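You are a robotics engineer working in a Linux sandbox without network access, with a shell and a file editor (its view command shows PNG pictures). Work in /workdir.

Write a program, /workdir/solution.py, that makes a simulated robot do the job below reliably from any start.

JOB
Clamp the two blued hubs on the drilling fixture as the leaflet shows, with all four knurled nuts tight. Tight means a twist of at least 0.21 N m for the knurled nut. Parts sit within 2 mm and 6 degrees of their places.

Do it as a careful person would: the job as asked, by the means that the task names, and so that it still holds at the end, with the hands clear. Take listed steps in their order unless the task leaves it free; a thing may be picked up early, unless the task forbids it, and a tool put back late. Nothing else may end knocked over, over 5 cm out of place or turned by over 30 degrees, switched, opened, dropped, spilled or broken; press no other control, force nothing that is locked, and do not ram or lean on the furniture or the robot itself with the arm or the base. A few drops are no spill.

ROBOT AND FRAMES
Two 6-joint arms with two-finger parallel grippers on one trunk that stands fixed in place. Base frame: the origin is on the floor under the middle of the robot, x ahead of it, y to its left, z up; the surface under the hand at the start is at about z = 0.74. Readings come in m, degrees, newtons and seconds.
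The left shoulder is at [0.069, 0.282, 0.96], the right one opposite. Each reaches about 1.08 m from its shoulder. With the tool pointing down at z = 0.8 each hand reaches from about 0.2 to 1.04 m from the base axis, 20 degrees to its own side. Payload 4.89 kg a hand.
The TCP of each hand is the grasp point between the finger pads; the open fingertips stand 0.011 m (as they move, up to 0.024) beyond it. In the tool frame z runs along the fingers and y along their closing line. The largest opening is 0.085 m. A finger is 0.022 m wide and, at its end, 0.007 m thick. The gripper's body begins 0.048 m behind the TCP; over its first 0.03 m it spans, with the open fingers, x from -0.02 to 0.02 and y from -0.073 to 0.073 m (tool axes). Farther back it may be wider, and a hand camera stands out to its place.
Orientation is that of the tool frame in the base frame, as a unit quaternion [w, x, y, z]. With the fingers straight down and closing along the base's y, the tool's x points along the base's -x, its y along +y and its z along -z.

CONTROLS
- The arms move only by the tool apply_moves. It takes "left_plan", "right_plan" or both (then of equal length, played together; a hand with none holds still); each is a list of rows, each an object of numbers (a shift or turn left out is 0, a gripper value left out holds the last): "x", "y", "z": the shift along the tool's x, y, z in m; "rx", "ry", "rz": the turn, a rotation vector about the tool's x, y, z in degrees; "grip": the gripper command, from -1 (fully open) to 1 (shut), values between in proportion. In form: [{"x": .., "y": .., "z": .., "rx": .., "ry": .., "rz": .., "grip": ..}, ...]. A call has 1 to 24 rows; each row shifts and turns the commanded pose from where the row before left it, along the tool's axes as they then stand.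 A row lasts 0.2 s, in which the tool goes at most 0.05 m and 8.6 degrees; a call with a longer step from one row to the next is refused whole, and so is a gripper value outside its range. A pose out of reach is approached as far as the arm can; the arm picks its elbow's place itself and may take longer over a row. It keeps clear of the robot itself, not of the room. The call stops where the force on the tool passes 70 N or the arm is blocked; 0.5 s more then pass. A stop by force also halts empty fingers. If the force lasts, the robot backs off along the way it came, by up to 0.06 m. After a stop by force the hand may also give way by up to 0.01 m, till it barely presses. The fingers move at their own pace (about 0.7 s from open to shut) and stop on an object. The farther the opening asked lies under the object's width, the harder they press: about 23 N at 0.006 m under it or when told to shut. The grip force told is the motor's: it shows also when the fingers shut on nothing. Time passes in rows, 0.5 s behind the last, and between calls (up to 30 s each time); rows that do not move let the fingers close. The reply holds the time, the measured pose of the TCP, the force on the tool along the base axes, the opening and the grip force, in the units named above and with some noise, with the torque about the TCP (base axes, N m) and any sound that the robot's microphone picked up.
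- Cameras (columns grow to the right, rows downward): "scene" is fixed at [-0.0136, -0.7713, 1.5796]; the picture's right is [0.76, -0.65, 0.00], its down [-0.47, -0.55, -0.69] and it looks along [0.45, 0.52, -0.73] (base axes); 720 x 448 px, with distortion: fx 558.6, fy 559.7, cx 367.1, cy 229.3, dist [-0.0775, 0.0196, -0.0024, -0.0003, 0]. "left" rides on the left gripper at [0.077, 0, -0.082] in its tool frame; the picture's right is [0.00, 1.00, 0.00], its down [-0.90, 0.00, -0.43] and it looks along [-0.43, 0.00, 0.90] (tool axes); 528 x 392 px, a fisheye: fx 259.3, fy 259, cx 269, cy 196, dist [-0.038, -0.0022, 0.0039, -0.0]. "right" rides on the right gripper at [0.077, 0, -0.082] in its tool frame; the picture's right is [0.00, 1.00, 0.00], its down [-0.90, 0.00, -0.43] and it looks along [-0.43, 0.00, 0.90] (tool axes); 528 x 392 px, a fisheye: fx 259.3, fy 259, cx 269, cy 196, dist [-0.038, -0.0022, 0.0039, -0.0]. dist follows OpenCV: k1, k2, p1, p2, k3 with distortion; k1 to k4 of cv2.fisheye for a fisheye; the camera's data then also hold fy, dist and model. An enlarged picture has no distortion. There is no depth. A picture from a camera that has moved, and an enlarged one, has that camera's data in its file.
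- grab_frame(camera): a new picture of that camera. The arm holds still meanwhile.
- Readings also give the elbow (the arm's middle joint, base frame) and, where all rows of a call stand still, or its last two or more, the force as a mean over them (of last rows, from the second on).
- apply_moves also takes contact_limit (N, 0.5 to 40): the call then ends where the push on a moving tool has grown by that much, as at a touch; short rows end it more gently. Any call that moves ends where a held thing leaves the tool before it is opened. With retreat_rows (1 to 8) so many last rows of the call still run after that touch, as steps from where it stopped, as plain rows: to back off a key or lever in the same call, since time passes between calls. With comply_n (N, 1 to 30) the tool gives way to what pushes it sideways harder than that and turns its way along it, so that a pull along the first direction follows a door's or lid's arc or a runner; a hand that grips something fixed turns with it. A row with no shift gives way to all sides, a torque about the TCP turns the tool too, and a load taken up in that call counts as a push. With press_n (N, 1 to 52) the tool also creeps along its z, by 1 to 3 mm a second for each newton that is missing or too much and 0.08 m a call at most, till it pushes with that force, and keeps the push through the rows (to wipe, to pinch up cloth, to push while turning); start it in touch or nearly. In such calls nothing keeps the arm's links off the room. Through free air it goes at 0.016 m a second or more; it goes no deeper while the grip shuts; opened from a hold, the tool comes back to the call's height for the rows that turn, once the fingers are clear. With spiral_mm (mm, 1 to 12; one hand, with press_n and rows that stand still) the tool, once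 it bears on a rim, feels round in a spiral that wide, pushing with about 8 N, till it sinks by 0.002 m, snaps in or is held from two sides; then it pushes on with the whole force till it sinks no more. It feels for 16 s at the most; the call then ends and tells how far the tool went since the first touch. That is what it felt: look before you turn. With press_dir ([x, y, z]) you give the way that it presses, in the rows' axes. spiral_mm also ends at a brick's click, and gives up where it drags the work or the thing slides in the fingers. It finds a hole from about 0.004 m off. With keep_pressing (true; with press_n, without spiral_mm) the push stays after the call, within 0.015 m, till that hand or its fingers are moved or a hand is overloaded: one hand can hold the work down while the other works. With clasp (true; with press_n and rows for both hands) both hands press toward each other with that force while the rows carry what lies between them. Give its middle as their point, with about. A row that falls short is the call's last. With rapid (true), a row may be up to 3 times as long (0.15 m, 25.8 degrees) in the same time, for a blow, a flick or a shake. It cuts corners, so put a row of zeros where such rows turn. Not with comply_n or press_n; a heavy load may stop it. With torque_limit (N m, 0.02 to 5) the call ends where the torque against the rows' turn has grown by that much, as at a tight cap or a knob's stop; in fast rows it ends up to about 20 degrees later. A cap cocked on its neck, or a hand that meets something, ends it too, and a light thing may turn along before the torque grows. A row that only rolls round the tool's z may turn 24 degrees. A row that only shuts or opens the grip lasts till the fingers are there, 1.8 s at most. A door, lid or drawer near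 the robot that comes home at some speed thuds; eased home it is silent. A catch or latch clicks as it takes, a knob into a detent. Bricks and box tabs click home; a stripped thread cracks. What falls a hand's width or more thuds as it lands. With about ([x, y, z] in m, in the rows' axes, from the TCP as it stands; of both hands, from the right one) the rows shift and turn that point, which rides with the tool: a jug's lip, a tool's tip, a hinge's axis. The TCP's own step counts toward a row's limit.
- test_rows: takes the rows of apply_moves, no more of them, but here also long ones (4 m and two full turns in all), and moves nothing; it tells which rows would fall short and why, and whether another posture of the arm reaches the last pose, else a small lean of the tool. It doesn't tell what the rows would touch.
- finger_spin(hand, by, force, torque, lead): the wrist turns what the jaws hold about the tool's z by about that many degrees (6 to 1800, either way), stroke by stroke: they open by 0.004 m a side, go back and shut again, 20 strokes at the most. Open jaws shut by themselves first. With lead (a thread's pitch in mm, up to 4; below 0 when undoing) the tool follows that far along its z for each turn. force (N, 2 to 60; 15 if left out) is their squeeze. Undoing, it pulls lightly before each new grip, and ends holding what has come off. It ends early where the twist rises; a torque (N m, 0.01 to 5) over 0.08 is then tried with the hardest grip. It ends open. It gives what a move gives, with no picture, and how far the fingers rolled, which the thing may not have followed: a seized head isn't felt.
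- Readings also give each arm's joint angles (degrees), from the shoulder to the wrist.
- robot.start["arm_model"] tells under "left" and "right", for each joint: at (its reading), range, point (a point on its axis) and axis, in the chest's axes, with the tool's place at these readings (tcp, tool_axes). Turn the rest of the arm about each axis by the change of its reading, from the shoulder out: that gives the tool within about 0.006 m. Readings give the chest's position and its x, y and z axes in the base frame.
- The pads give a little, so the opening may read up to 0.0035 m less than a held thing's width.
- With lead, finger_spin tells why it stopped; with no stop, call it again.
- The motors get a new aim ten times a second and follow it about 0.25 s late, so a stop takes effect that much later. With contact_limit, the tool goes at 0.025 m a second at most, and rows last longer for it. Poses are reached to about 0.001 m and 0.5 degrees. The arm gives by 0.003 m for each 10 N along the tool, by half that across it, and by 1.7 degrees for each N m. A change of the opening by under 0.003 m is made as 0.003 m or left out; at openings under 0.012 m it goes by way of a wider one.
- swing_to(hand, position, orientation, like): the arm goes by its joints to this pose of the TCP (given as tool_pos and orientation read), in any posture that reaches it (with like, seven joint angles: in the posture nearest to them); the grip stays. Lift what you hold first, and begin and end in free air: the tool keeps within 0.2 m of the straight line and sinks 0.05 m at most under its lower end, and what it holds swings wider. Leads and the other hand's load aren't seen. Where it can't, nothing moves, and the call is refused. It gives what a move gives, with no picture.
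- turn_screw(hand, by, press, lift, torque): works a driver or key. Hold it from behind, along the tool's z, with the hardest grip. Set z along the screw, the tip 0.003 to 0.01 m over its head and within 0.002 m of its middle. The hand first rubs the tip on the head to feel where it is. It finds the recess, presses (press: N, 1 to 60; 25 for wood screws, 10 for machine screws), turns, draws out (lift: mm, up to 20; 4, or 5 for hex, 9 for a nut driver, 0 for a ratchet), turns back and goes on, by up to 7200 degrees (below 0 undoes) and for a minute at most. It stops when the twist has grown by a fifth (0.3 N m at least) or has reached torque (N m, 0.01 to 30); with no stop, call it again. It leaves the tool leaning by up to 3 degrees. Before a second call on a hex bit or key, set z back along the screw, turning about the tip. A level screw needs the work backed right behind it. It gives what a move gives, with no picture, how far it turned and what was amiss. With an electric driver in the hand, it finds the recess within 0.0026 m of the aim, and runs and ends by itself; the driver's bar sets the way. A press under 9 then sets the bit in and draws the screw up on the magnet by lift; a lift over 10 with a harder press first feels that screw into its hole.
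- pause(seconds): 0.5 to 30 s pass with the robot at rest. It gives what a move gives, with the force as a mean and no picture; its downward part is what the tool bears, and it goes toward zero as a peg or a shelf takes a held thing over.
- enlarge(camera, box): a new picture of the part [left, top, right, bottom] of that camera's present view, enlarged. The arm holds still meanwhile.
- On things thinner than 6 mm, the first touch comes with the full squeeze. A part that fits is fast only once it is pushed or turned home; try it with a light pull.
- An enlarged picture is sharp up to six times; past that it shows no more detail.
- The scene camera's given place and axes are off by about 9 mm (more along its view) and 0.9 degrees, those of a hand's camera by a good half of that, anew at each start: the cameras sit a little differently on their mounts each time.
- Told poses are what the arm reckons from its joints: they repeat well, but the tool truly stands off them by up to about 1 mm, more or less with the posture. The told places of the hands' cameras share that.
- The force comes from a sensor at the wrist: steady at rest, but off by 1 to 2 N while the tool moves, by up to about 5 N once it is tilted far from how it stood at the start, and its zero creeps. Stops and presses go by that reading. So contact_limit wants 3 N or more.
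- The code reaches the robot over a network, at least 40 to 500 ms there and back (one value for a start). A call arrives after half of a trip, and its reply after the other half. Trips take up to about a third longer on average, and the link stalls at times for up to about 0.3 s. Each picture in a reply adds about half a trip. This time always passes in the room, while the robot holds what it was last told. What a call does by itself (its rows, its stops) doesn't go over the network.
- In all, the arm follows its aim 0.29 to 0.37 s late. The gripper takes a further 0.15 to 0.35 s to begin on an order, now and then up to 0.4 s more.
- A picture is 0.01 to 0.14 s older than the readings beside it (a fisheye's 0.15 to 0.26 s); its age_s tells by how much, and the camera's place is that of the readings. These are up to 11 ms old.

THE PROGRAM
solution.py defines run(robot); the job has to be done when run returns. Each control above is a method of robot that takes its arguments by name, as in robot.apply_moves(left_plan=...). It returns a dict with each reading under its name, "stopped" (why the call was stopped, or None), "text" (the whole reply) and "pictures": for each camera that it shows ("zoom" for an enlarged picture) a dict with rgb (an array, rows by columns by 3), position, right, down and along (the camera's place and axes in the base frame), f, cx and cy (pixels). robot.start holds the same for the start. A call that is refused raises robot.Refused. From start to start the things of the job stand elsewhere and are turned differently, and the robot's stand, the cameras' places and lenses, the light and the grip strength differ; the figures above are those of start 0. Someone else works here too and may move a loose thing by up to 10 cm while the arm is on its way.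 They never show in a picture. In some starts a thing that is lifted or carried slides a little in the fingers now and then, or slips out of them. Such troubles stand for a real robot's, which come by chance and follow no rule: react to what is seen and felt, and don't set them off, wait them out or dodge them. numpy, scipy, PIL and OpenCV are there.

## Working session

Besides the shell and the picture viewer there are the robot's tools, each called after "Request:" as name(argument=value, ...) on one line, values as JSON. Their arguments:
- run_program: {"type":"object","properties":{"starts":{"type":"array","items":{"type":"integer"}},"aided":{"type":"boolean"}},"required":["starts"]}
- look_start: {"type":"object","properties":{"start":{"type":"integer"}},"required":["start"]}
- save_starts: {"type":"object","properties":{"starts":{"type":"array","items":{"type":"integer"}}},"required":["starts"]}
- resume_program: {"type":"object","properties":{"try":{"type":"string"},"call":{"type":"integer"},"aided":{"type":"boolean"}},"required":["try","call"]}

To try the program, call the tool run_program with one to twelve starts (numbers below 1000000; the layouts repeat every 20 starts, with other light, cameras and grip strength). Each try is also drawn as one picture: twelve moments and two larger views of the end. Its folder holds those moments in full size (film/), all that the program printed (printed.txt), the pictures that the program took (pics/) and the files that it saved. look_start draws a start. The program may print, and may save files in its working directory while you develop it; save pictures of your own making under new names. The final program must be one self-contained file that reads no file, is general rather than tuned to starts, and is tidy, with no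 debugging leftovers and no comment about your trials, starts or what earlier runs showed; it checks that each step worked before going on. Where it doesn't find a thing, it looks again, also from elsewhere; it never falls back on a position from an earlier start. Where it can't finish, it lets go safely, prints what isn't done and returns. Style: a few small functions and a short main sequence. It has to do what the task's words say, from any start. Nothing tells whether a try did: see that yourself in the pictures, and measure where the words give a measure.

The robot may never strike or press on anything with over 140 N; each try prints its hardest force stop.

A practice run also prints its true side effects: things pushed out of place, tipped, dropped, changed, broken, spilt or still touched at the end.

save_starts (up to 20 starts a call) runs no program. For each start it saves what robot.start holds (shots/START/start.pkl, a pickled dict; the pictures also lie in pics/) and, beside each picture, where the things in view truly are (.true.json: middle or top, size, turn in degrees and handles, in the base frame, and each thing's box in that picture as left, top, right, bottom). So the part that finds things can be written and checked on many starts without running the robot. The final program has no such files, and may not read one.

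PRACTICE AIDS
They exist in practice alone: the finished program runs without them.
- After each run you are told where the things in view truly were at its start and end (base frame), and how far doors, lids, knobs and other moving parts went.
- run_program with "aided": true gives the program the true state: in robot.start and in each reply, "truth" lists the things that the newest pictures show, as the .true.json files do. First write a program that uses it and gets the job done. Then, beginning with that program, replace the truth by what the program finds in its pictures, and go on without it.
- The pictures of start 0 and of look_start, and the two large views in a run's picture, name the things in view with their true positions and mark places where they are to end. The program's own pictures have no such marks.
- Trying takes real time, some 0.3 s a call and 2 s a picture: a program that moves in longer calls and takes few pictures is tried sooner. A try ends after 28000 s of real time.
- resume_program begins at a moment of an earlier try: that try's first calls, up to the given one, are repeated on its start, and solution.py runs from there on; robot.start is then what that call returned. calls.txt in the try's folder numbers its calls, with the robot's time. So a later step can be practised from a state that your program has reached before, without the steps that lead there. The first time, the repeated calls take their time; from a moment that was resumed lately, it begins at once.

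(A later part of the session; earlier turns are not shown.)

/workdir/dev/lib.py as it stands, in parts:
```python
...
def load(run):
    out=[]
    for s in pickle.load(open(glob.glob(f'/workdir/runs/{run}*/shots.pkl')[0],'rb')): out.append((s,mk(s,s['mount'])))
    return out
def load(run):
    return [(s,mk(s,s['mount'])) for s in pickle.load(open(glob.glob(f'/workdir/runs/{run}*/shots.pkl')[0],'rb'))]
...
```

View /tmp/m.png

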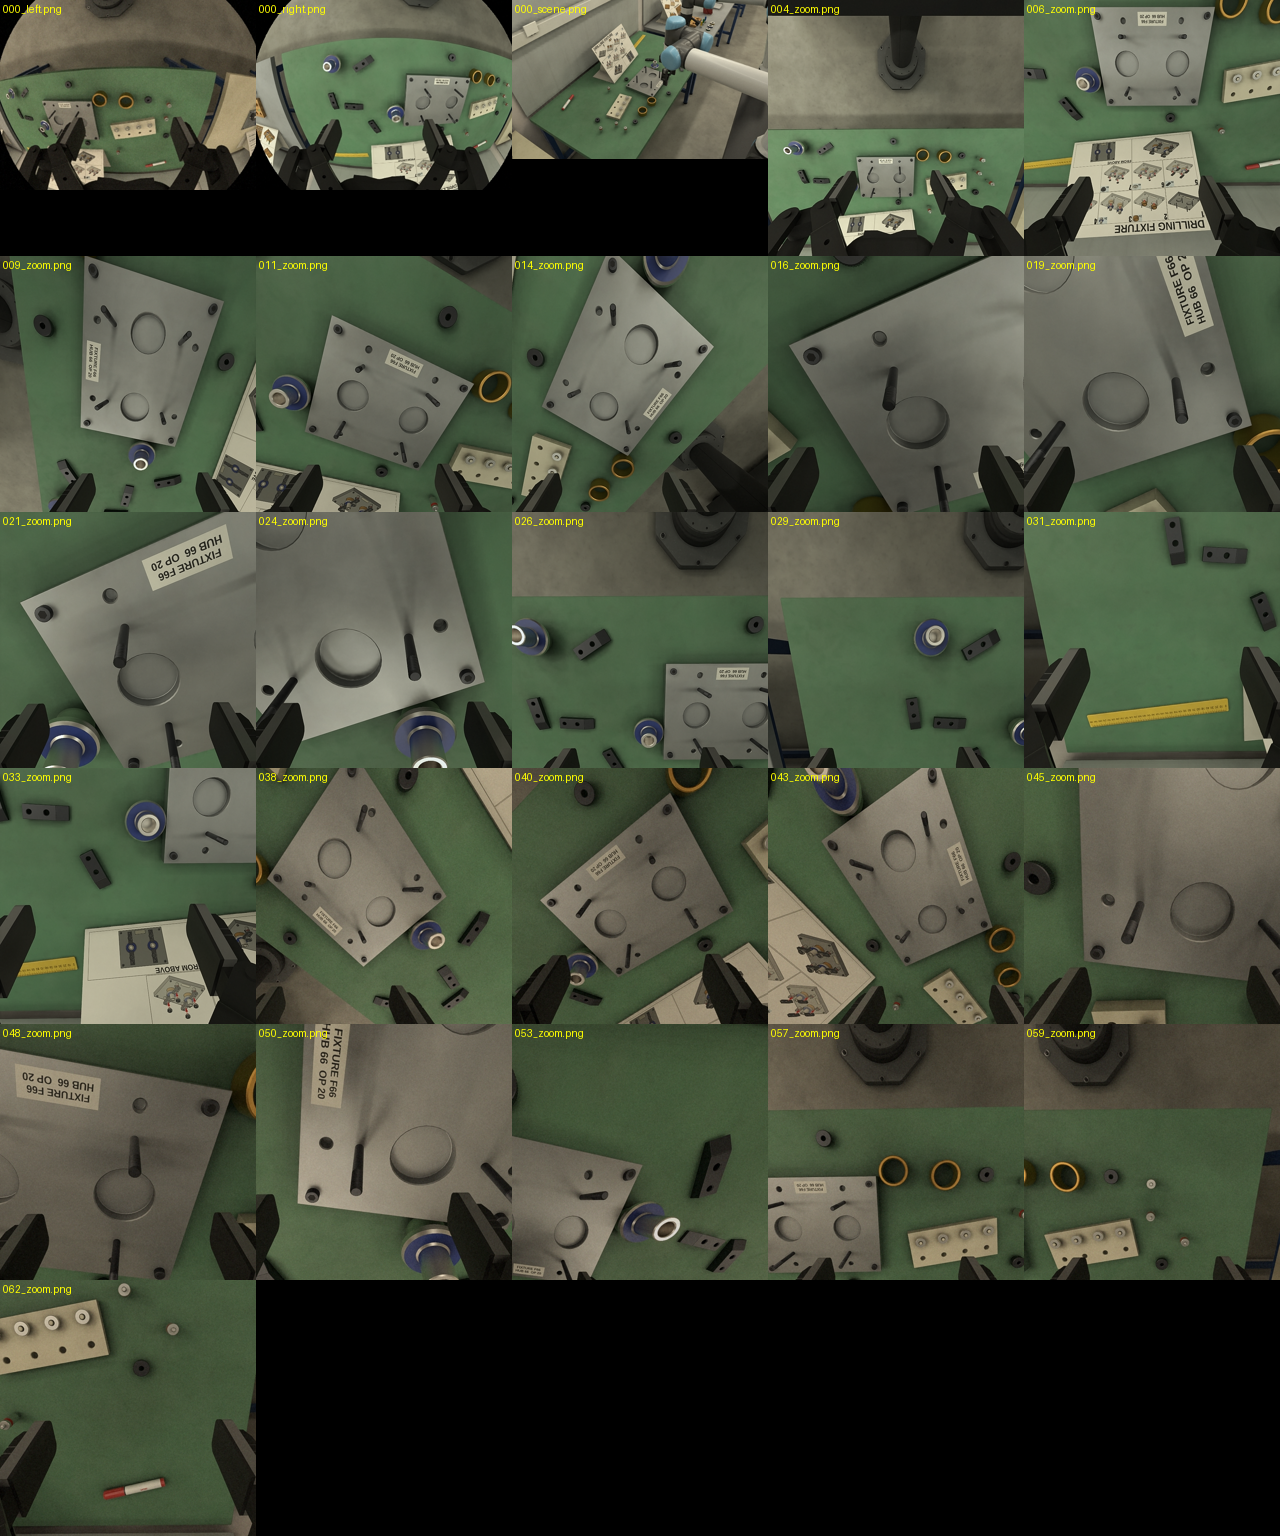

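```bash
cd /workdir; ls -d runs/*_start{8,28,48,68,88,108,128} 2>/dev/null; for d in $(ls -d runs/*_start{8,28,108,128} 2>/dev/null); do echo == $d; grep -a -E "plan knurled|TROUBLE" $d/log.txt | cut -c1-200; cat $d/printed.txt | tail -3; done; cat src/25_shapes.py
```

```text
runs/007_start8
runs/010_start8
runs/019_start28
runs/021_start28
runs/022_start28
runs/025_start108
runs/033_start128
runs/034_start128
runs/035_start128
== runs/007_start8
== runs/010_start8
== runs/019_start28
== runs/021_start28
144 #32 TROUBLE the nest ring is not where it was
 to its place ({stopped or 'out of reach'})")
<run_path>.Trouble: the right arm did not get to its place (out of reach)

== runs/022_start28
99 #24 plan knurled nut left [0.894 0.369] 0.70 0 0 [0.737 -0.034] True
    raise SystemError
SystemError

== runs/025_start108
146 #30 TROUBLE the nest ring is not where it was
663 #95 plan knurled nut left [0.893 0.367] 1.33 0 0 [0.737 -0.035] True
692 #99 plan knurled nut right [0.614 -0.063] 3.09 0 0 [0.737 -0.165] True
792 #103 plan knurled nut left [0.686 0.261] 7.36 -15 0 [0.853 -0.036] True
Stopped: the fingers met something at a nut.
Not done: 1 knurled nut(s) to put in place, 4 nut(s) to tighten.
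== runs/033_start128
264 #42 TROUBLE the left arm did not get to its place (stopped in row 5 (left hand): the held thing left the tool; the commanded pose is now the measured one)
701 #92 TROUBLE the washer is not in the fingers
724 #95 TROUBLE the washer is not in the fingers
769 #101 TROUBLE the washer is not in the fingers
814 #107 TROUBLE the washer is not in the fingers
855 #113 TROUBLE the washer is not in the fingers
906 #119 TROUBLE the washer is not in the fingers
947 #125 TROUBLE the washer is not in the fingers
Stopped: no washer was found.
Not done: 1 washer(s) to put in place, 4 knurled nut(s) to put in place, 4 nut(s) to tighten.
== runs/034_start128
== runs/035_start128
130 #26 TROUBLE dropped
211 #36 TROUBLE dropped
350 #52 TROUBLE the washer is not where it was
388 #55 TROUBLE the washer is not where it was
582 #82 TROUBLE dropped
781 #104 TROUBLE the washer is not where it was
967 #130 TROUBLE FAILED there is no way to take a washer
failed there is no way to take a washer
# ---------------------------------------------------------------- shapes (sizes in millimetres)

def circle(radius, height, x=0, y=0, count=24):
    angles = (np.arange(count) + 0.5) * 2 * np.pi / count
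    return np.c_[x + radius * np.cos(angles), y + radius * np.sin(angles), np.full(count, height)] * MM


def grid(xs, ys, height):
    return np.array(list(product(xs, ys, [height]))) * MM


def rim(radius, height, out=0, x=0, y=0, count=24, up=1):
    """A round edge, as rows of point, direction and the side it is seen from (so much outward and upward)."""
    radial = circle(1000, 0, count=count)
    return np.stack([circle(radius, height, x, y, count), np.cross([0, 0, 1], radial), out * radial + [0, 0, up]], 1)


def line(start, end, facing=(0, 0, 1), count=12):
    start, end = np.array(start) * MM, np.array(end) * MM
    return np.array([[start + (end - start) * share, unit(end - start), facing]
                     for share in (np.arange(count) + 0.5) / count])


def rectangle(x, y, height, count):
    corners = [(x, y, height), (-x, y, height), (-x, -y, height), (x, -y, height)]
    return np.vstack([line(a, b, count=count) for a, b in zip(corners, corners[1:] + corners[:1])])


def prism(profile, half):
    """The edges of a profile (x and z, anticlockwise) that is drawn out along y, each as seen from both its faces."""
    edges = []
    for (x0, z0), (x1, z1) in zip(profile, profile[1:] + profile[:1]):
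        face, count = (z1 - z0, 0, x0 - x1), int(np.hypot(x1 - x0, z1 - z0) / 8) + 1
        edges += [line((x0, y, z0), (x1, y, z1), facing, count) for y in (-half, half) for facing in (face, (0, y, 0))]
        edges += [line((x, -half, z), (x, half, z), face, 4) for x, z in ((x0, z0), (x1, z1))]
    return edges


def outline(x, y, height):
    return rectangle(x, y, height, 6)[:, 0]


def ridge(*stations):
    """Points along the top of a round part that lies on its side, each given by radius and height."""
    return np.array([[-radius, 0, height] for radius, height in stations]) * MM


def sheet(rises, ys):
    """Points on the sloping leaflet, counted from the middle of its lower edge."""
    return carry(frame(tilt=-60), grid(rises, ys, 0))


def disc(radius, height, x=0, y=0):
    """A solid column as middle, half sides, corner radius and height."""
    return np.array([x, y, 0, 0, radius, height]) * MM


def slab(half_x, half_y, height, x=0, y=0):
    return np.array([x, y, half_x, half_y, 0, height]) * MM


@dataclass(eq=False)
class Look:
    """How a thing appears in one resting pose."""
    rest: np.ndarray       # its pose on a level surface, before it is turned
    marks: list            # (colour, points, least share); the very first point is never green
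    edges: list
    yaws: range = range(1)
    clarity: float = 1.0   # how plainly its edges show
    fallen: bool = False   # whether it lies so only after a fall

    def __post_init__(self):
        self.edges = np.vstack(self.edges)


def fallen(rest, inside, round_it, edges, **more):
    """The look of a dark part after a fall, from points within it and a level ring of points round these."""
    outside = inside.mean(0) + round_it @ rest[:3, :3]
    return Look(rest, [("dark", inside, 0.6), ("not dark", outside, 0.5)], edges, fallen=True, **more)


@dataclass(eq=False)
class Grip:
    """A way to hold a part: where the fingertips reach to, and how the tool stands."""
    width: float
    height: float
    lean: float = 0
    along: float = 0
    spin: float = 0
    aside: float = 0       # a shift across the closing line
    corner: float = 7      # a leaning pad meets the part this far from its middle
    sink: float = 0        # how much deeper the fingers feel their way, where nothing is under them
    cost: float = 0
    rest: np.ndarray = field(default_factory=frame)    # how the part lies when these figures hold

    def __post_init__(self):
        self.width, self.sink = self.width * MM, self.sink * MM
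        tips = frame(self.along * MM, 0, self.height * MM, self.spin) @ frame(self.aside * MM, tilt=self.lean)
        offset = frame(x=self.corner * MM * np.sign(self.lean), z=-fingertip(self.width))
        self.tool = inv(self.rest) @ tips @ FINGERS_DOWN @ offset
        self.cost += abs(self.lean) / 3


def leaning(width, height, leans=(0, 15, -15, 30, -30), **more):
    return [Grip(width, height + abs(lean) / 15, lean, **more) for lean in leans]


def tipping(width, height, asides, **more):
    """Grips that lean so far that the part can be set down a quarter turn further."""
    return [Grip(width, height, lean, aside=aside, corner=corner, cost=20, **more)
            for lean, corner, aside in zip((55, -35), (7, 5), asides)]


@dataclass(eq=False)
class Kind:
    name: str
    solids: list
    looks: list
    grips: list = ()
    entry: float = 0       # how far it goes down from first touch to its seat

    @property
    def radius(self):
        return self.solids[0][2:5].max()

    @cached_property
    def points(self):
        return np.vstack([look.edges[:, 0] for look in self.looks])

    def lowest(self, pose):
        return carry(pose, self.points)[:, 2].min()


UPRIGHT = np.eye(4)
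POST_LYING = frame(z=9 * MM, tilt=90)
NUT_ON_RIM, NUT_INVERTED = frame(z=14.6 * MM, tilt=90), frame(z=17 * MM, tilt=180)
STRAP_ON_SIDE = [nudge([0, 0, 12.5 * MM, angle, 0, 0]) for angle in (np.pi / 2, -np.pi / 2)]
STRAP_INVERTED = nudge([0, 0, 12 * MM, np.pi, 0, 0])
POCKETS = (-65, 65)
PEGS = (-75, -25, 25, 75)

PLATE = Kind(
    "fixture",
    [slab(110, 135, 25)] + [disc(7, 33, x, y) for x, y in product((-98, 98), (-123, 123))]
    + [disc(4, 90, x, y) for x, y in product((-58, 58), POCKETS)],
    [Look(UPRIGHT,
          [("metal", grid((-30, 30), (0, -110, 110), 25), 0.5), ("metal", outline(100, 125, 25), 0.6),
           ("green", outline(130, 155, 25), 0.3), ("not green", outline(105, 130, 25), 0.6),
           ("not metal", outline(116, 141, 25), 0.3)],
          [rectangle(109.9, 134.9, 25, 30)]
          + [rim(*edge, 0, y, 32) for edge in ((30.25, 25, 0), (29.25, 24, -1), (29.25, 13, -20)) for y in POCKETS]
          + [rim(*edge, x, y, 12) for edge in ((6.25, 25, 0), (5.25, 24, -1)) for x, y in product((-87, 87), POCKETS)],
          range(-30, 31, 3))])

BLOCK = Kind(
    "washer block", [slab(45, 100, 18)] + [disc(6, 26, -23, y) for y in PEGS],
    [Look(UPRIGHT,
          [("metal", grid((0,), (0, -90, 90, -50, 50), 18), 0.7), ("metal", outline(39, 94, 18), 0.7),
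           ("green", outline(55, 110, 18), 0.4), ("not metal", grid((22.5,), PEGS, 18), 0.3)],
          [rectangle(45, 100, 18, 20)] + [rim(4.5, 18, 0, 22.5, y, 8) for y in PEGS], range(-90, 90, 3))])

LEAFLET = Kind(
    "leaflet", [slab(75 - x / 2, 212, 1.73 * x + 35, 75 + x / 2) for x in range(0, 150, 20)],
    [Look(UPRIGHT,
          [("metal", sheet((6,), (0, -100, 100, -200, 200)), 0.7),
           ("green", grid((-12,), range(-200, 201, 40), 0), 0.6),
           ("metal", sheet((20, 50, 80), (-204, 204)), 0.6), ("not metal", sheet((10, 25, 40), (-220, 220)), 0.6)],
          [line((0, -210, 0), (0, 210, 0), count=30)] + [line((0, y, 0), (50, y, 86.6)) for y in (-210, 210)],
          range(-30, 31, 2))])

RING = Kind(
    "nest ring", [disc(29, 32)],
    [Look(UPRIGHT,
          [("brass", circle(26, 32), 0.45), ("not brass", circle(20, 32), 0.5), ("not brass", circle(32, 32), 0.5)],
          [rim(23.15, 30.75, -1), rim(24.4, 32), rim(27.75, 32), rim(28.95, 30.75, 1)])],
    leaning(58, 16), entry=12)

HUB = Kind(
    "hub", [disc(33, 37), disc(16, 72)],
    [Look(UPRIGHT,
          [("not green", circle(13, 72), 0.7), ("blue", circle(28, 37), 0.5), ("not blue", circle(13, 72), 0.5),
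           ("not blue", circle(34, 37), 0.6)],
          [rim(9.95, 71, -1), rim(10.9, 72), rim(15, 72), rim(16, 71, 1), rim(18, 37.3, 20),
           rim(30.45, 37, 3, count=48)])],
    leaning(32, 44), entry=26)

POST = Kind(
    "heel post", [disc(9, 42), disc(3.5, 50)],
    [Look(UPRIGHT,
          [("not green", circle(6, 42, count=12), 0.8), ("not green", circle(1.5, 44, count=4), 0.6),
           ("metal", circle(6.5, 42, count=12), 0.4), ("not metal", circle(12, 42), 0.4),
           ("green", circle(17, 42), 0.3)],
          [rim(2.3, 50, count=12), rim(8.35, 42.1, 1), rim(8.9, 41.4), rim(9, 36, 20), rim(9, 30.5, 20)]),
     Look(POST_LYING,
          [("red", grid((-8,), (0, -4, 4), 33.3), 0.5), ("metal", grid((-8.5,), (-2, 2), 26), 0.3),
           ("not green", ridge((9, 14), (9, 20), (9, 40), (5, 3), (5, 8), (3, 47)), 0.85),
           ("not metal", np.vstack([grid((0,), (-13, 13), z) for z in (5, 16, 26, 36, 46)]), 0.75),
           ("not red", ridge((9, 24), (9, 41), (3, 48)), 0.7),
           ("not metal", ridge((3, -8), (3, -12), (3, 58)), 0.6)],
          [rim(9, z, 20) for z in (11.3, 30.5, 36, 41.7)] + [rim(4.8, 0.3, 20, count=12)]
          + [line((0, y * r, low), (0, y * r, high), (-1, 0, 0), count)
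             for y in (-1, 1) for r, low, high, count in ((5, 1, 9, 3), (9, 12, 41, 10), (3.5, 44, 49, 2))],
          range(0, 360, 6), clarity=0.45)],
    leaning(18, 21) + leaning(18, 29, cost=1) + leaning(18, 21, (-30, -45), corner=-3)
    + [Grip(18, 3, 0, along, spin, cost=30 + abs(along - 27) / 3, rest=POST_LYING)
       for along, spin in product((27, 15, 38), (0, 180))]
    + [Grip(50, 3, 0, 25, spin, aside, cost=38 + abs(aside) / 2, rest=POST_LYING)
       for aside, spin in product((0, -6, 6), (90, -90))],
    entry=11)

STRAP_EDGES = (prism([(-39, 0), (37, 0), (37, 4), (17, 12), (-39, 12)], 12.4)
               + [rim(radius, z, 0, x, up=z - 6, count=12) for radius, x in ((5.35, 0), (4.85, -29)) for z in (0, 12)])

STRAP = Kind(
    "strap", [slab(38, 12.5, 12, -1)],
    [Look(UPRIGHT,
          [("not green", grid((10, -34, 32), (0,), 9), 0.8), ("dark", outline(35, 10, 10) - [MM, 0, 0], 0.6),
           ("not dark", outline(43, 17, 7), 0.5)],
          [line((-38, y, 11.9), (17, y, 11.9)) for y in (-12.25, 12.25)]
          + [line((-38, y, 0), (36, y, 0), (0, y, -2)) for y in (-12.5, 12.5)]
          + [line((x, -12, 0), (x, 12, 0), (x, 0, -6), 8) for x in (-39, 37)]
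          + [line((x, -12, z), (x, 12, z), count=8) for x, z in ((-38.8, 11.9), (17.1, 12), (36.9, 4))]
          + [rim(*edge, count=16) for edge in ((5.35, 12), (4.4, 11, -1), (4.85, 12, 0, -29), (3.8, 11, -1, -29))],
          range(0, 360, 6)),
     *(fallen(rest, grid((-13, -35, 12, 33), (0, -9, 9), 3), outline(43, half, 0), STRAP_EDGES, yaws=range(0, 360, 6))
       for rest, half in ((STRAP_INVERTED, 17), (STRAP_ON_SIDE[0], 14), (STRAP_ON_SIDE[1], 14)))],
    [grip for along, spin in product((-4, 8, -16, -27), (0, 180))
     for grip in leaning(25, 2.5, along=along, spin=spin, cost=abs(along + 4) / 6)]
    + [grip for spin in (90, -90) for grip in leaning(76, 1.2, (0, 20, -20, 30, -30), along=-1, spin=spin, cost=8)]
    + [grip for spin, (rest, height) in product((90, -90), ((UPRIGHT, 2.6), (STRAP_INVERTED, 5)))
       for grip in tipping(76, height, (0, -3), along=-1, spin=spin, rest=rest)]
    + [Grip(76, height, 0, -1, spin, cost=30, rest=rest) for spin in (90, -90)
       for rest, height in ((STRAP_INVERTED, 2.5), (STRAP_ON_SIDE[0], 10), (STRAP_ON_SIDE[1], 10))],
    entry=34)

WASHER = Kind(
    "washer", [disc(11.5, 5)],
    [Look(UPRIGHT,
          [("not green", circle(8, 5, count=12), 0.8), ("metal", circle(8, 5), 0.5), ("green", circle(15, 3), 0.4),
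           ("not metal", circle(1.5, 3, count=4), 0.5)],
          [rim(4.95, 5), rim(10.9, 5), rim(11.45, 4.4, 1)])],
    leaning(23, 2, sink=4) + [Grip(23, 4, sink=6, cost=15)], entry=22)

NUT = Kind(
    "knurled nut", [disc(15, 17)],
    [Look(UPRIGHT,
          [("not green", circle(9, 17, count=12), 0.8), ("dark", circle(12.5, 17), 0.55),
           ("not dark", circle(20, 12), 0.6)],
          [rim(4.3, 16.1, -1, count=16), rim(5.15, 17, count=16), rim(13.85, 17), rim(14.9, 15.8), rim(14.9, 7.5, 20)]),
     fallen(NUT_ON_RIM, circle(11, 12, count=12), circle(21, 0),
            [rim(14.2, 16.7, 1), rim(14.9, 8, 1, up=-0.3), rim(9.6, 0.4, 1, up=-1), rim(5.15, 17, count=8)]
            + [line((0, y * r, low), (0, y * r, high), (-1, 0, 0), count)
               for y in (-1, 1) for r, low, high, count in ((10, 1, 4, 2), (15, 8, 16, 6))],
            yaws=range(0, 360, 6), clarity=0.7),
     fallen(NUT_INVERTED, circle(11, 12, count=12), circle(21, 0),
            [rim(*edge, up=-1) for edge in ((4.3, 0.9, -1), (5.15, 0), (9.2, 0), (10, 0.8, 1), (13.85, 7), (14.9, 8, 3),
                                            (14.9, 15.9, 20))])],
    leaning(30, 5) + tipping(30, 4.6, (-2, 0)) + tipping(30, 4.6, (-2, 0), rest=NUT_INVERTED)
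    + [Grip(30, 2, cost=30, rest=NUT_INVERTED)]
    + [Grip(30, 7, 0, 12, spin, cost=30, rest=NUT_ON_RIM) for spin in (0, 180)],
    entry=10)

LOOSE = (HUB, RING, STRAP, NUT, POST, WASHER)


@lru_cache
def hand_points(opening):
    """Points on the outside of the gripper and its camera, in the tool frame."""
    half, tip = opening / 2 / MM, fingertip(opening) / MM
    points = []
    for rise, thick in ((0, 7.5), (6, 14), (14, 14.5), (22, 15), (30, 20), (42, 31)):
        across = half + np.linspace(0, thick, 3)
        points.append(grid(np.linspace(-11, 11, 5), np.r_[across, -across], tip - rise))
    points += [grid((-20, -10, 0, 10, 20), np.linspace(-1, 1, 15) * (63 + half / 4), z) for z in (-46, -85)]
    points += [grid((-20, 20), np.linspace(-1, 1, 11) * (63 + half / 4), z) for z in (-59, -72, -98)]
    points += [grid((-18, 0, 18), np.array([-60, -50, 50, 60]) * (1 + half / 200), -30)]
    points += [grid((-58, -45), (-20, 0, 20), z) for z in (-80, -118)]
    points += [grid((60, 80, 100), (-22, 0, 22), z) for z in (-76, -112)]
    points += [circle(radius, z, count=12) for radius, z in ((40, -100), (45, -150), (60, -190), (65, -245))]
    return np.vstack(points)grep: runs/007_start8/log.txt: No such file or directory
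grep: runs/010_start8/log.txt: No such file or directory
grep: runs/019_start28/log.txt: No such file or directory
```

```bash
cd /workdir; cat src/40_bench.py; cat /tmp/res.py; cat dev/build.sh
```

```text
# ---------------------------------------------------------------- what is on the bench

@dataclass(eq=False)
class Part:
    kind: Kind
    pose: np.ndarray
    look: Look = None
    quality: float = 0.0
    failed: list = field(default_factory=list)    # the grips that were tried on it in vain

    def __post_init__(self):
        self.look = self.look or self.kind.looks[0]

    @property
    def middle(self):
        return carry(self.pose, [0, 0, max(solid[5] for solid in self.kind.solids) / 2])

    def distance(self, points):
        """How far each point is from the part; about zero or less inside it."""
        solids = np.array(self.kind.solids)
        local = carry(inv(self.pose), points)[..., None, :]
        beside = norm(np.maximum(abs(local[..., :2] - solids[:, :2]) - solids[:, 2:4], 0), axis=-1) - solids[:, 4]
        return np.maximum(beside, np.maximum(local[..., 2] - solids[:, 5], -local[..., 2])).min(-1)


def distance(parts, points):
    return np.min([part.distance(points) for part in parts] + [np.ones(points.shape[:-1])], 0)


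def in_sight(view, points, parts):
    """Whether nothing of these parts stands between the points and the camera."""
    rays = unit(view.pose[:3, 3] - points)
    along = np.array([2, 6, 10, 15, 20, 26, 33, 41, 50, 60, 72, 85, 100])[:, None, None] * MM
    return (distance(parts, points + along * rays) > 0.3 * MM).all(0)


def locate(view, kind, look, pose, others):
    """Fit a part near this pose; its quality tells how well the picture's edges bear it out."""
    found = []
    turns = np.arange(-9, 10, 1.5) if len(look.yaws) > 1 else [0]
    for start in (pose, spun(pose, 180)) if kind is STRAP else (pose,):
        edges = look.edges[in_sight(view, carry(start, look.edges[:, 0]), others)]
        if len(edges) < 0.4 * len(look.edges):
            return Part(kind, pose, look)
        fitted = refine(view, look, align(view, edges, start, turns), edges, (1.2, 0.8, 0.5))
        found.append(Part(kind, fitted, look, view.agreement(edges, fitted) / look.clarity))
    return max(found, key=lambda part: part.quality)


def tilted(kind, look):
    """The look's resting pose and, for a lying part, the same with one end propped up."""
    for tilt in range(-48, 49, 12) if len(look.yaws) > 1 else [0]:
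        pose = frame(tilt=tilt) @ look.rest
        yield raised(pose, kind.lowest(look.rest) - kind.lowest(pose))


def settle(views, kind, look, pose):
    """Fit a part to several pictures; it leaves its height and tilt only where that fits clearly better."""
    middle = frame(*Part(kind, pose).middle)

    def where(numbers, _=None):
        return middle @ nudge(numbers) @ inv(middle) @ pose

    found = []
    for freedom, handicap in ((1e-6, 0.0), (1.0, 0.05)):
        slack = np.array([4 * MM, 4 * MM, 4 * MM * freedom, 0.2 * freedom, 0.2 * freedom, 0.15])
        fitted = where(fit(views, look.edges, where, slack, (2, 1.2, 0.8, 0.5)))
        quality = np.mean([view.agreement(look.edges, fitted) for view in views]) / look.clarity
        sunk = kind.lowest(pose) - kind.lowest(fitted)    # a small depth in what it rests on is an error of the fit
        found.append(Part(kind, raised(fitted, sunk * (0 < sunk < 2 * MM)), look, quality - handicap))
    return max(found, key=lambda part: part.quality)


class Bench:
    """The parts as they were last seen."""

    def __init__(self):
        self.furniture, self.seated, self.loose = {}, [], []
        self.wanted = list(LOOSE)
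        self.spots = grid(range(200, 1001, 20), range(-700, 701, 20), BENCH / MM)
        self.on_mat = np.zeros(len(self.spots), bool)

    def others(self, part=None):
        return [other for other in [*self.furniture.values(), *self.seated, *self.loose] if other is not part]

    def staying(self, parts):
        """What is sure to stay where it is, or may do so, when one of these parts is taken."""
        return self.others(parts[0] if len(parts) == 1 else None)

    def placed(self, kind):
        return [part for part in self.seated if part.kind is kind]

    def lying(self, kind):
        return [part for part in self.loose if part.kind is kind]

    def at_hand(self, kind):
        return [part for part in self.lying(kind) if len(part.failed) < 7]

    def finish(self, kind):
        """All parts of this kind are in place, so nothing else can be one."""
        self.wanted.remove(kind)
        self.loose = [part for part in self.loose if part.kind is not kind]

    def shows(self, view, part):
        """Whether the picture shows the part in this pose."""
        seen = locate(view, part.kind, part.look, part.pose, self.others(part))
        log("confirm", (seen.pose - part.pose)[:2, 3] / MM, seen.quality)
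        return seen.quality > 0.4 and gap(seen.pose, part.pose) < 3 * MM

    def find_furniture(self, kind, views):
        """Note the best sighting of a fixed thing; returns whether it is known now."""
        for view in views:
            for _, pose in scan(view, kind.looks[0], most=2):
                edges = kind.looks[0].edges
                pose = refine(view, kind.looks[0], pose, edges, (12, 6, 3, 1.5))
                quality = view.agreement(edges, pose) * np.sqrt(len(view.project(edges, pose)[0]) / len(edges))
                known = self.furniture.get(kind)
                if quality > (min(known.quality, 0.8 if gap(pose, known.pose) > 5 * MM else 1) if known else 0.62):
                    self.furniture[kind] = Part(kind, pose, quality=quality)
        return kind in self.furniture

    def candidates(self, view, kind, look):
        """Where a part of this kind may be in the picture, as (score, pose)."""
        pegs = PEGS if kind is WASHER and BLOCK in self.furniture else ()
        poses = [self.furniture[BLOCK].pose @ frame(-23 * MM, y * MM, 26 * MM) for y in pegs]
        return [(0.55, pose) for pose in poses if view.shows(carry(pose, circle(12, 5))).all()] + scan(view, look)

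    def sightings(self, view):
        """The loose parts in a picture; larger ones go first and explain away what they cover."""
        fixed, found = [*self.furniture.values(), *self.seated], []
        for kind in self.wanted:
            for look in (look for look in kind.looks if not look.fallen):
                for score, pose in self.candidates(view, kind, look):
                    top = carry(pose, look.marks[0][1]).mean(0, keepdims=True)
                    foot = np.r_[top[0, :2], BENCH + 4 * MM]
                    if score > 0.4 and in_sight(view, top, fixed + found)[0] and distance(found, foot) > 4 * MM:
                        part = locate(view, kind, look, pose, fixed + found)
                        coloured = tone_score([view], look.marks, np.zeros((1, 3)), part.pose)[1].any()
                        if (coloured or len(look.yaws) == 1) and part.quality > max(0.52, 1.25 - score):
                            found.append(part)
        return found

    def suspects(self, view, kind):
        """Places in the picture that have the colours of a fallen part, though nothing is known to be there."""
        rated = [(score, Part(kind, pose).middle)
                 for look in kind.looks if look.fallen for score, pose in scan(view, look)]
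        spots = []
        for score, spot in sorted(rated, key=lambda pair: -pair[0]):
            on_bench = (norm(self.spots[self.on_mat] - spot, axis=1) < 0.08).any()
            free = distance(self.others(), spot) > 5 * MM and in_sight(view, spot[None], self.others())[0]
            if score > 0.7 and on_bench and free and all(norm(spot - other) > 0.06 for other in spots):
                spots.append(spot)
        return spots[:2]

    def update(self, view):
        """Take in a picture: note what it shows, and forget what it should have shown."""
        green = view.sample(view.tones["green"], self.spots[:, None] + circle(35, 0, count=12))
        self.on_mat |= view.shows(self.spots[:, None] + circle(35, 0, count=4)).all(1) & (green.mean(1) > 0.9)
        seen = self.sightings(view)
        for old in list(self.loose):
            same = [new for new in seen if new.kind is old.kind and norm(new.middle - old.middle) < 12 * MM]
            seen = [new for new in seen if new not in same]
            points = carry(old.pose, old.look.edges[:, 0])
            plain = view.shows(points).mean() > 0.9 and in_sight(view, points, self.others(old) + seen).mean() > 0.6
            if same and not old.look.fallen:
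                old.pose, old.look, old.quality = same[0].pose, same[0].look, same[0].quality
            elif plain:
                again = locate(view, old.kind, old.look, old.pose, self.others(old))
                if again.quality > 0.45:
                    old.pose = again.pose
                elif view.steep(old.middle):
                    self.loose.remove(old)
        for new in seen:
            rivals = [old for old in self.loose if min(old.distance(new.middle), new.distance(old.middle)) < 3 * MM]
            if all(new.quality > min(old.quality, 0.72) for old in rivals):
                self.loose = [old for old in self.loose if old not in rivals] + [new]

    def hunt(self, views, kind, point):
        """The best fit for a fallen part round a point; it may lie any way up, on other things or against them."""
        near = [other for other in self.others() if other.distance(point) < 0.14]
        levels = {round(other.pose[2, 3] + solid[5], 3) for other in near for solid in other.kind.solids
                  if solid[2:5].max() > kind.radius / 2 and other.pose[2, 2] > 0.99 and other.kind is not LEAFLET}
        square = grid(np.arange(-90, 90), np.arange(-90, 90), 0)
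        hopes = []
        for look, level in product(kind.looks, levels | {BENCH}):
            for rest in tilted(kind, look):
                rest = frame(*point[:2], level) @ rest
                shifts = square[distance(near, square + carry(rest, look.marks[0][1][0])) > 2 * MM]
                hopes += [(*hope, look) for hope in trace(views, look, rest, shifts)]
        found = [settle(views, kind, look, pose) for _, pose, look in sorted(hopes, key=lambda hope: -hope[0])[:12]]
        found = [part for part in found
                 if part.quality > 0.5 and distance(near, carry(part.pose, part.look.marks[0][1])).min() > MM
                 and distance(self.lying(kind) + self.placed(kind), part.middle) > MM]
        log("hunt", point / MM, *[((part.middle * 1000).round(1).tolist(), round(float(part.quality), 2), kind.looks.index(part.look), round(float(np.degrees(np.arccos(part.pose[2, 2].clip(-1, 1)))))) for part in sorted(found, key=lambda part: -part.quality)[:1]])
        return max(found, key=lambda part: part.quality, default=None)

    def free_spots(self):
        """A few empty places on the green mat, near the fixture and apart from each other."""
        empty = self.spots[self.on_mat & (distance(self.others(), self.spots + [0, 0, 2 * MM]) > 0.06)]
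        spots = []
        for spot in sorted(empty, key=lambda spot: norm(spot - self.furniture[PLATE].pose[:3, 3])):
            if len(spots) < 8 and all(norm(spot - other) > 0.09 for other in spots):
                spots.append(spot)
        return spots

ARM_MODEL={'left': {'point': [[0.06, 0.42, 0.0]]}, 'right': {'point': [[0.06, -0.42, 0.0]]}}
class Wrapped:
    def __init__(s,robot):
        s.r=robot
        pics={n:robot.grab_frame(camera=n)['pictures'][n] for n in ('left','right')}
        s.start=dict(robot.pause(seconds=.5)); s.start['pictures']=pics; s.start['arm_model']=ARM_MODEL
    def __getattr__(s,k): return getattr(s.r,k)
def setup(robot,x,y):
    job=Job(Wrapped(robot)); job.bench.furniture[PLATE]=Part(PLATE,frame(x,y,BENCH))
    for a in job.arms: a.fence=frame(x+.2,y,BENCH)
    return job, job.places(NUT,58,73.2)
def roll_of(arm): return arm.read('joint angles')[-1]
def saw(arm,tag,shut=NUT_SHUT,n=40,step=1.0):
    zero=np.mean([arm.twist_after(0) for _ in range(3)]); r0=arm.posture(arm.pose)[1]
    arm.act([shut]); T=[];G=[];F=[]
    for k in range(n):
        T.append(arm.twist_after(step)-zero); G.append(arm.read('grip_force')); F.append(arm.read('force'))
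    log(tag,arm.name,'from',r0,'to',arm.posture(arm.pose)[1],'G',np.mean(G),'F',np.mean(F,0),' '.join(str(int(round(t*100))) for t in T))
    arm.act([NUT_FREE])
#!/bin/bash
cd /workdir; (for f in src/*.py; do cat $f; printf '\n\n'; done; cat dev/tail.py; [ -n "$1" ] && cat $1) > solution.py; python3 -c "exec(open('solution.py').read())"
```

```bash
cd /workdir; cmp solution.py /tmp/final_044.py && echo same; python3 - <<'E'
import json,glob
for n in (8,):
    for f in glob.glob(f'shots/{n}/**/*.true.json',recursive=True):
        t=json.load(open(f))
        print(f, type(t))
        for x in (t if isinstance(t,list) else t.get('things',t)):
            print('  ',x if not isinstance(x,dict) else {k:v for k,v in x.items() if k!='box'})
E
```

```text
same
shots/8/pics/000_scene.true.json <class 'dict'>
   {'name': 'nest ring', 'centre': [0.676, 0.07, 0.756], 'size': [0.058, 0.058, 0.032], 'yaw': 75.0, 'tilt': 0, 'foot_top_z': [0.74, 0.772]}
   {'name': 'blued hub', 'centre': [0.831, -0.27, 0.776], 'size': [0.066, 0.066, 0.072], 'yaw': -172.0, 'tilt': 0, 'foot_top_z': [0.74, 0.812]}
   {'name': 'nest ring', 'centre': [0.686, 0.174, 0.756], 'size': [0.058, 0.058, 0.032], 'yaw': -32.0, 'tilt': 0, 'foot_top_z': [0.74, 0.772]}
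   {'name': 'blued hub', 'centre': [0.637, -0.49, 0.776], 'size': [0.066, 0.066, 0.072], 'yaw': -164.0, 'tilt': 0, 'foot_top_z': [0.74, 0.812]}
   {'name': 'heel post', 'centre': [0.823, 0.416, 0.765], 'size': [0.018, 0.018, 0.05], 'yaw': 78.0, 'tilt': 0, 'foot_top_z': [0.74, 0.79]}
   {'name': 'strap clamp', 'centre': [0.924, -0.355, 0.746], 'size': [0.025, 0.076, 0.012], 'yaw': 116.0, 'tilt': 0, 'foot_top_z': [0.74, 0.752]}
   {'name': 'thick washer', 'centre': [0.803, 0.275, 0.768], 'size': [0.023, 0.023, 0.005], 'yaw': -80.0, 'tilt': 0, 'foot_top_z': [0.766, 0.771]}
   {'name': 'heel post', 'centre': [0.766, 0.342, 0.765], 'size': [0.018, 0.018, 0.05], 'yaw': -162.0, 'tilt': 0, 'foot_top_z': [0.74, 0.79]}
   {'name': 'strap clamp', 'centre': [0.818, -0.435, 0.746], 'size': [0.025, 0.076, 0.012], 'yaw': 176.0, 'tilt': 0, 'foot_top_z': [0.74, 0.752]}
   {'name': 'thick washer', 'centre': [0.812, 0.226, 0.768], 'size': [0.023, 0.023, 0.005], 'yaw': -80.0, 'tilt': 0, 'foot_top_z': [0.766, 0.771]}
   {'name': 'heel post', 'centre': [0.987, 0.124, 0.765], 'size': [0.018, 0.018, 0.05], 'yaw': -8.0, 'tilt': 0, 'foot_top_z': [0.74, 0.79]}
   {'name': 'strap clamp', 'centre': [0.796, -0.52, 0.746], 'size': [0.025, 0.076, 0.012], 'yaw': 99.0, 'tilt': 0, 'foot_top_z': [0.74, 0.752]}
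   {'name': 'thick washer', 'centre': [0.821, 0.177, 0.768], 'size': [0.023, 0.023, 0.005], 'yaw': -80.0, 'tilt': 0, 'foot_top_z': [0.766, 0.771]}
   {'name': 'heel post', 'centre': [0.699, 0.345, 0.765], 'size': [0.018, 0.018, 0.05], 'yaw': -135.0, 'tilt': 0, 'foot_top_z': [0.74, 0.79]}
   {'name': 'strap clamp', 'centre': [0.648, -0.384, 0.746], 'size': [0.025, 0.076, 0.012], 'yaw': -149.0, 'tilt': 0, 'foot_top_z': [0.74, 0.752]}
   {'name': 'thick washer', 'centre': [0.829, 0.127, 0.768], 'size': [0.023, 0.023, 0.005], 'yaw': -80.0, 'tilt': 0, 'foot_top_z': [0.766, 0.771]}
shots/8/pics/000_right.true.json <class 'dict'>
   {'name': 'nest ring', 'centre': [0.676, 0.07, 0.756], 'size': [0.058, 0.058, 0.032], 'yaw': 75.0, 'tilt': 0, 'foot_top_z': [0.74, 0.772]}
   {'name': 'blued hub', 'centre': [0.831, -0.27, 0.776], 'size': [0.066, 0.066, 0.072], 'yaw': -172.0, 'tilt': 0, 'foot_top_z': [0.74, 0.812]}
   {'name': 'nest ring', 'centre': [0.686, 0.174, 0.756], 'size': [0.058, 0.058, 0.032], 'yaw': -32.0, 'tilt': 0, 'foot_top_z': [0.74, 0.772]}
   {'name': 'blued hub', 'centre': [0.637, -0.49, 0.776], 'size': [0.066, 0.066, 0.072], 'yaw': -164.0, 'tilt': 0, 'foot_top_z': [0.74, 0.812]}
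   {'name': 'heel post', 'centre': [0.823, 0.416, 0.765], 'size': [0.018, 0.018, 0.05], 'yaw': 78.0, 'tilt': 0, 'foot_top_z': [0.74, 0.79]}
   {'name': 'strap clamp', 'centre': [0.924, -0.355, 0.746], 'size': [0.025, 0.076, 0.012], 'yaw': 116.0, 'tilt': 0, 'foot_top_z': [0.74, 0.752]}
   {'name': 'thick washer', 'centre': [0.803, 0.275, 0.768], 'size': [0.023, 0.023, 0.005], 'yaw': -80.0, 'tilt': 0, 'foot_top_z': [0.766, 0.771]}
   {'name': 'heel post', 'centre': [0.766, 0.342, 0.765], 'size': [0.018, 0.018, 0.05], 'yaw': -162.0, 'tilt': 0, 'foot_top_z': [0.74, 0.79]}
   {'name': 'strap clamp', 'centre': [0.818, -0.435, 0.746], 'size': [0.025, 0.076, 0.012], 'yaw': 176.0, 'tilt': 0, 'foot_top_z': [0.74, 0.752]}
   {'name': 'thick washer', 'centre': [0.812, 0.226, 0.768], 'size': [0.023, 0.023, 0.005], 'yaw': -80.0, 'tilt': 0, 'foot_top_z': [0.766, 0.771]}
   {'name': 'heel post', 'centre': [0.987, 0.124, 0.765], 'size': [0.018, 0.018, 0.05], 'yaw': -8.0, 'tilt': 0, 'foot_top_z': [0.74, 0.79]}
   {'name': 'strap clamp', 'centre': [0.796, -0.52, 0.746], 'size': [0.025, 0.076, 0.012], 'yaw': 99.0, 'tilt': 0, 'foot_top_z': [0.74, 0.752]}
   {'name': 'thick washer', 'centre': [0.821, 0.177, 0.768], 'size': [0.023, 0.023, 0.005], 'yaw': -80.0, 'tilt': 0, 'foot_top_z': [0.766, 0.771]}
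   {'name': 'heel post', 'centre': [0.699, 0.345, 0.765], 'size': [0.018, 0.018, 0.05], 'yaw': -135.0, 'tilt': 0, 'foot_top_z': [0.74, 0.79]}
   {'name': 'strap clamp', 'centre': [0.648, -0.384, 0.746], 'size': [0.025, 0.076, 0.012], 'yaw': -149.0, 'tilt': 0, 'foot_top_z': [0.74, 0.752]}
   {'name': 'thick washer', 'centre': [0.829, 0.127, 0.768], 'size': [0.023, 0.023, 0.005], 'yaw': -80.0, 'tilt': 0, 'foot_top_z': [0.766, 0.771]}
shots/8/pics/000_left.true.json <class 'dict'>
   {'name': 'nest ring', 'centre': [0.676, 0.07, 0.756], 'size': [0.058, 0.058, 0.032], 'yaw': 75.0, 'tilt': 0, 'foot_top_z': [0.74, 0.772]}
   {'name': 'blued hub', 'centre': [0.831, -0.27, 0.776], 'size': [0.066, 0.066, 0.072], 'yaw': -172.0, 'tilt': 0, 'foot_top_z': [0.74, 0.812]}
   {'name': 'nest ring', 'centre': [0.686, 0.174, 0.756], 'size': [0.058, 0.058, 0.032], 'yaw': -32.0, 'tilt': 0, 'foot_top_z': [0.74, 0.772]}
   {'name': 'blued hub', 'centre': [0.637, -0.49, 0.776], 'size': [0.066, 0.066, 0.072], 'yaw': -164.0, 'tilt': 0, 'foot_top_z': [0.74, 0.812]}
   {'name': 'heel post', 'centre': [0.823, 0.416, 0.765], 'size': [0.018, 0.018, 0.05], 'yaw': 78.0, 'tilt': 0, 'foot_top_z': [0.74, 0.79]}
   {'name': 'strap clamp', 'centre': [0.924, -0.355, 0.746], 'size': [0.025, 0.076, 0.012], 'yaw': 116.0, 'tilt': 0, 'foot_top_z': [0.74, 0.752]}
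   {'name': 'thick washer', 'centre': [0.803, 0.275, 0.768], 'size': [0.023, 0.023, 0.005], 'yaw': -80.0, 'tilt': 0, 'foot_top_z': [0.766, 0.771]}
   {'name': 'heel post', 'centre': [0.766, 0.342, 0.765], 'size': [0.018, 0.018, 0.05], 'yaw': -162.0, 'tilt': 0, 'foot_top_z': [0.74, 0.79]}
   {'name': 'strap clamp', 'centre': [0.818, -0.435, 0.746], 'size': [0.025, 0.076, 0.012], 'yaw': 176.0, 'tilt': 0, 'foot_top_z': [0.74, 0.752]}
   {'name': 'thick washer', 'centre': [0.812, 0.226, 0.768], 'size': [0.023, 0.023, 0.005], 'yaw': -80.0, 'tilt': 0, 'foot_top_z': [0.766, 0.771]}
   {'name': 'heel post', 'centre': [0.987, 0.124, 0.765], 'size': [0.018, 0.018, 0.05], 'yaw': -8.0, 'tilt': 0, 'foot_top_z': [0.74, 0.79]}
   {'name': 'strap clamp', 'centre': [0.796, -0.52, 0.746], 'size': [0.025, 0.076, 0.012], 'yaw': 99.0, 'tilt': 0, 'foot_top_z': [0.74, 0.752]}
   {'name': 'thick washer', 'centre': [0.821, 0.177, 0.768], 'size': [0.023, 0.023, 0.005], 'yaw': -80.0, 'tilt': 0, 'foot_top_z': [0.766, 0.771]}
   {'name': 'heel post', 'centre': [0.699, 0.345, 0.765], 'size': [0.018, 0.018, 0.05], 'yaw': -135.0, 'tilt': 0, 'foot_top_z': [0.74, 0.79]}
   {'name': 'strap clamp', 'centre': [0.648, -0.384, 0.746], 'size': [0.025, 0.076, 0.012], 'yaw': -149.0, 'tilt': 0, 'foot_top_z': [0.74, 0.752]}
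   {'name': 'thick washer', 'centre': [0.829, 0.127, 0.768], 'size': [0.023, 0.023, 0.005], 'yaw': -80.0, 'tilt': 0, 'foot_top_z': [0.766, 0.771]}
```

```bash
cd /workdir; cat dev/tail.py; cat dev/data.py; cat runs/044_start151/printed.txt; grep -n -v -E "apply_moves$|enlarge$|test_rows$" runs/044_start151/calls.txt | head -20; wc -l runs/044_start1*/calls.txt
```

```text
import resource, pickle, sys, time, traceback
SHOTS, LOG = [], []
_clock = [0.0]
def log(*a):
    def f(v):
        if isinstance(v, np.ndarray) and v.ndim: return '[' + ' '.join(f'{x:.3f}' if abs(v).max() < 1.2 and a[0] == 'plan' else f'{x:.1f}' for x in v.ravel()) + ']'
        if isinstance(v, (float, np.floating, np.ndarray)): return f'{float(v):.2f}'
        return str(v).replace('\n', ' | ')
    with open('log.txt', 'a') as out: out.write(f'{_clock[0]:.0f} #{len(SHOTS)} ' + ' '.join(map(f, a)) + '\n')
_look = Arm.look
def _logged_look(arm, point, radius):
    v = _look(arm, point, radius); _clock[0] = arm.reading['time_s']
    SHOTS.append(dict(rgb=v.rgb.astype(np.uint8), f=v.focal, cx=v.centre[0], cy=v.centre[1], position=v.told[:3, 3], right=v.told[:3, 0], down=v.told[:3, 1], along=v.told[:3, 2], tool=v.tool, opening=v.opening, mount=arm.mount.copy(), tag=sys._getframe(1).f_code.co_name, hand=arm.name, point=np.array(point)))
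    return v
Arm.look = _logged_look
_run = run
def run(robot):
    t0 = time.time()
    try:
        _run(robot)
    except Exception:
        log(traceback.format_exc()[-900:]); print(traceback.format_exc()[-120:])
    log('real', time.time() - t0, 'cpu', time.process_time(), 'MB', resource.getrusage(0).ru_maxrss / 1000, resource.getrlimit(resource.RLIMIT_AS), resource.getrlimit(resource.RLIMIT_CPU))
    pickle.dump(SHOTS, open('shots.pkl', 'wb'))
import pickle, json, glob, numpy as np
def shots(n):
    f=glob.glob(f'/workdir/runs/01[0-2]_start{n}/shots.pkl')[0]
    return pickle.load(open(f,'rb'))
def truth(n):
    T={}
    for cam in ('scene','right','left'):
        for t in json.load(open(f'/workdir/shots/{n}/pics/000_{cam}.true.json'))['things']:
            T[(t['name'],tuple(t['centre']))]=t
    return list(T.values())
Both hubs are clamped.
Twist on the nuts in N m: 0.318, 0.307, 0.335, 0.338
113:113 214.7 s pause
170:170 312.8 s pause
291:291 561.1 s pause
   707 runs/044_start144/calls.txt
   789 runs/044_start145/calls.txt
   758 runs/044_start146/calls.txt
   703 runs/044_start147/calls.txt
   515 runs/044_start148/calls.txt
   822 runs/044_start149/calls.txt
   701 runs/044_start150/calls.txt
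   839 runs/044_start151/calls.txt
   743 runs/044_start152/calls.txt
   700 runs/044_start153/calls.txt
   714 runs/044_start154/calls.txt
   724 runs/044_start155/calls.txt
  8715 total
```

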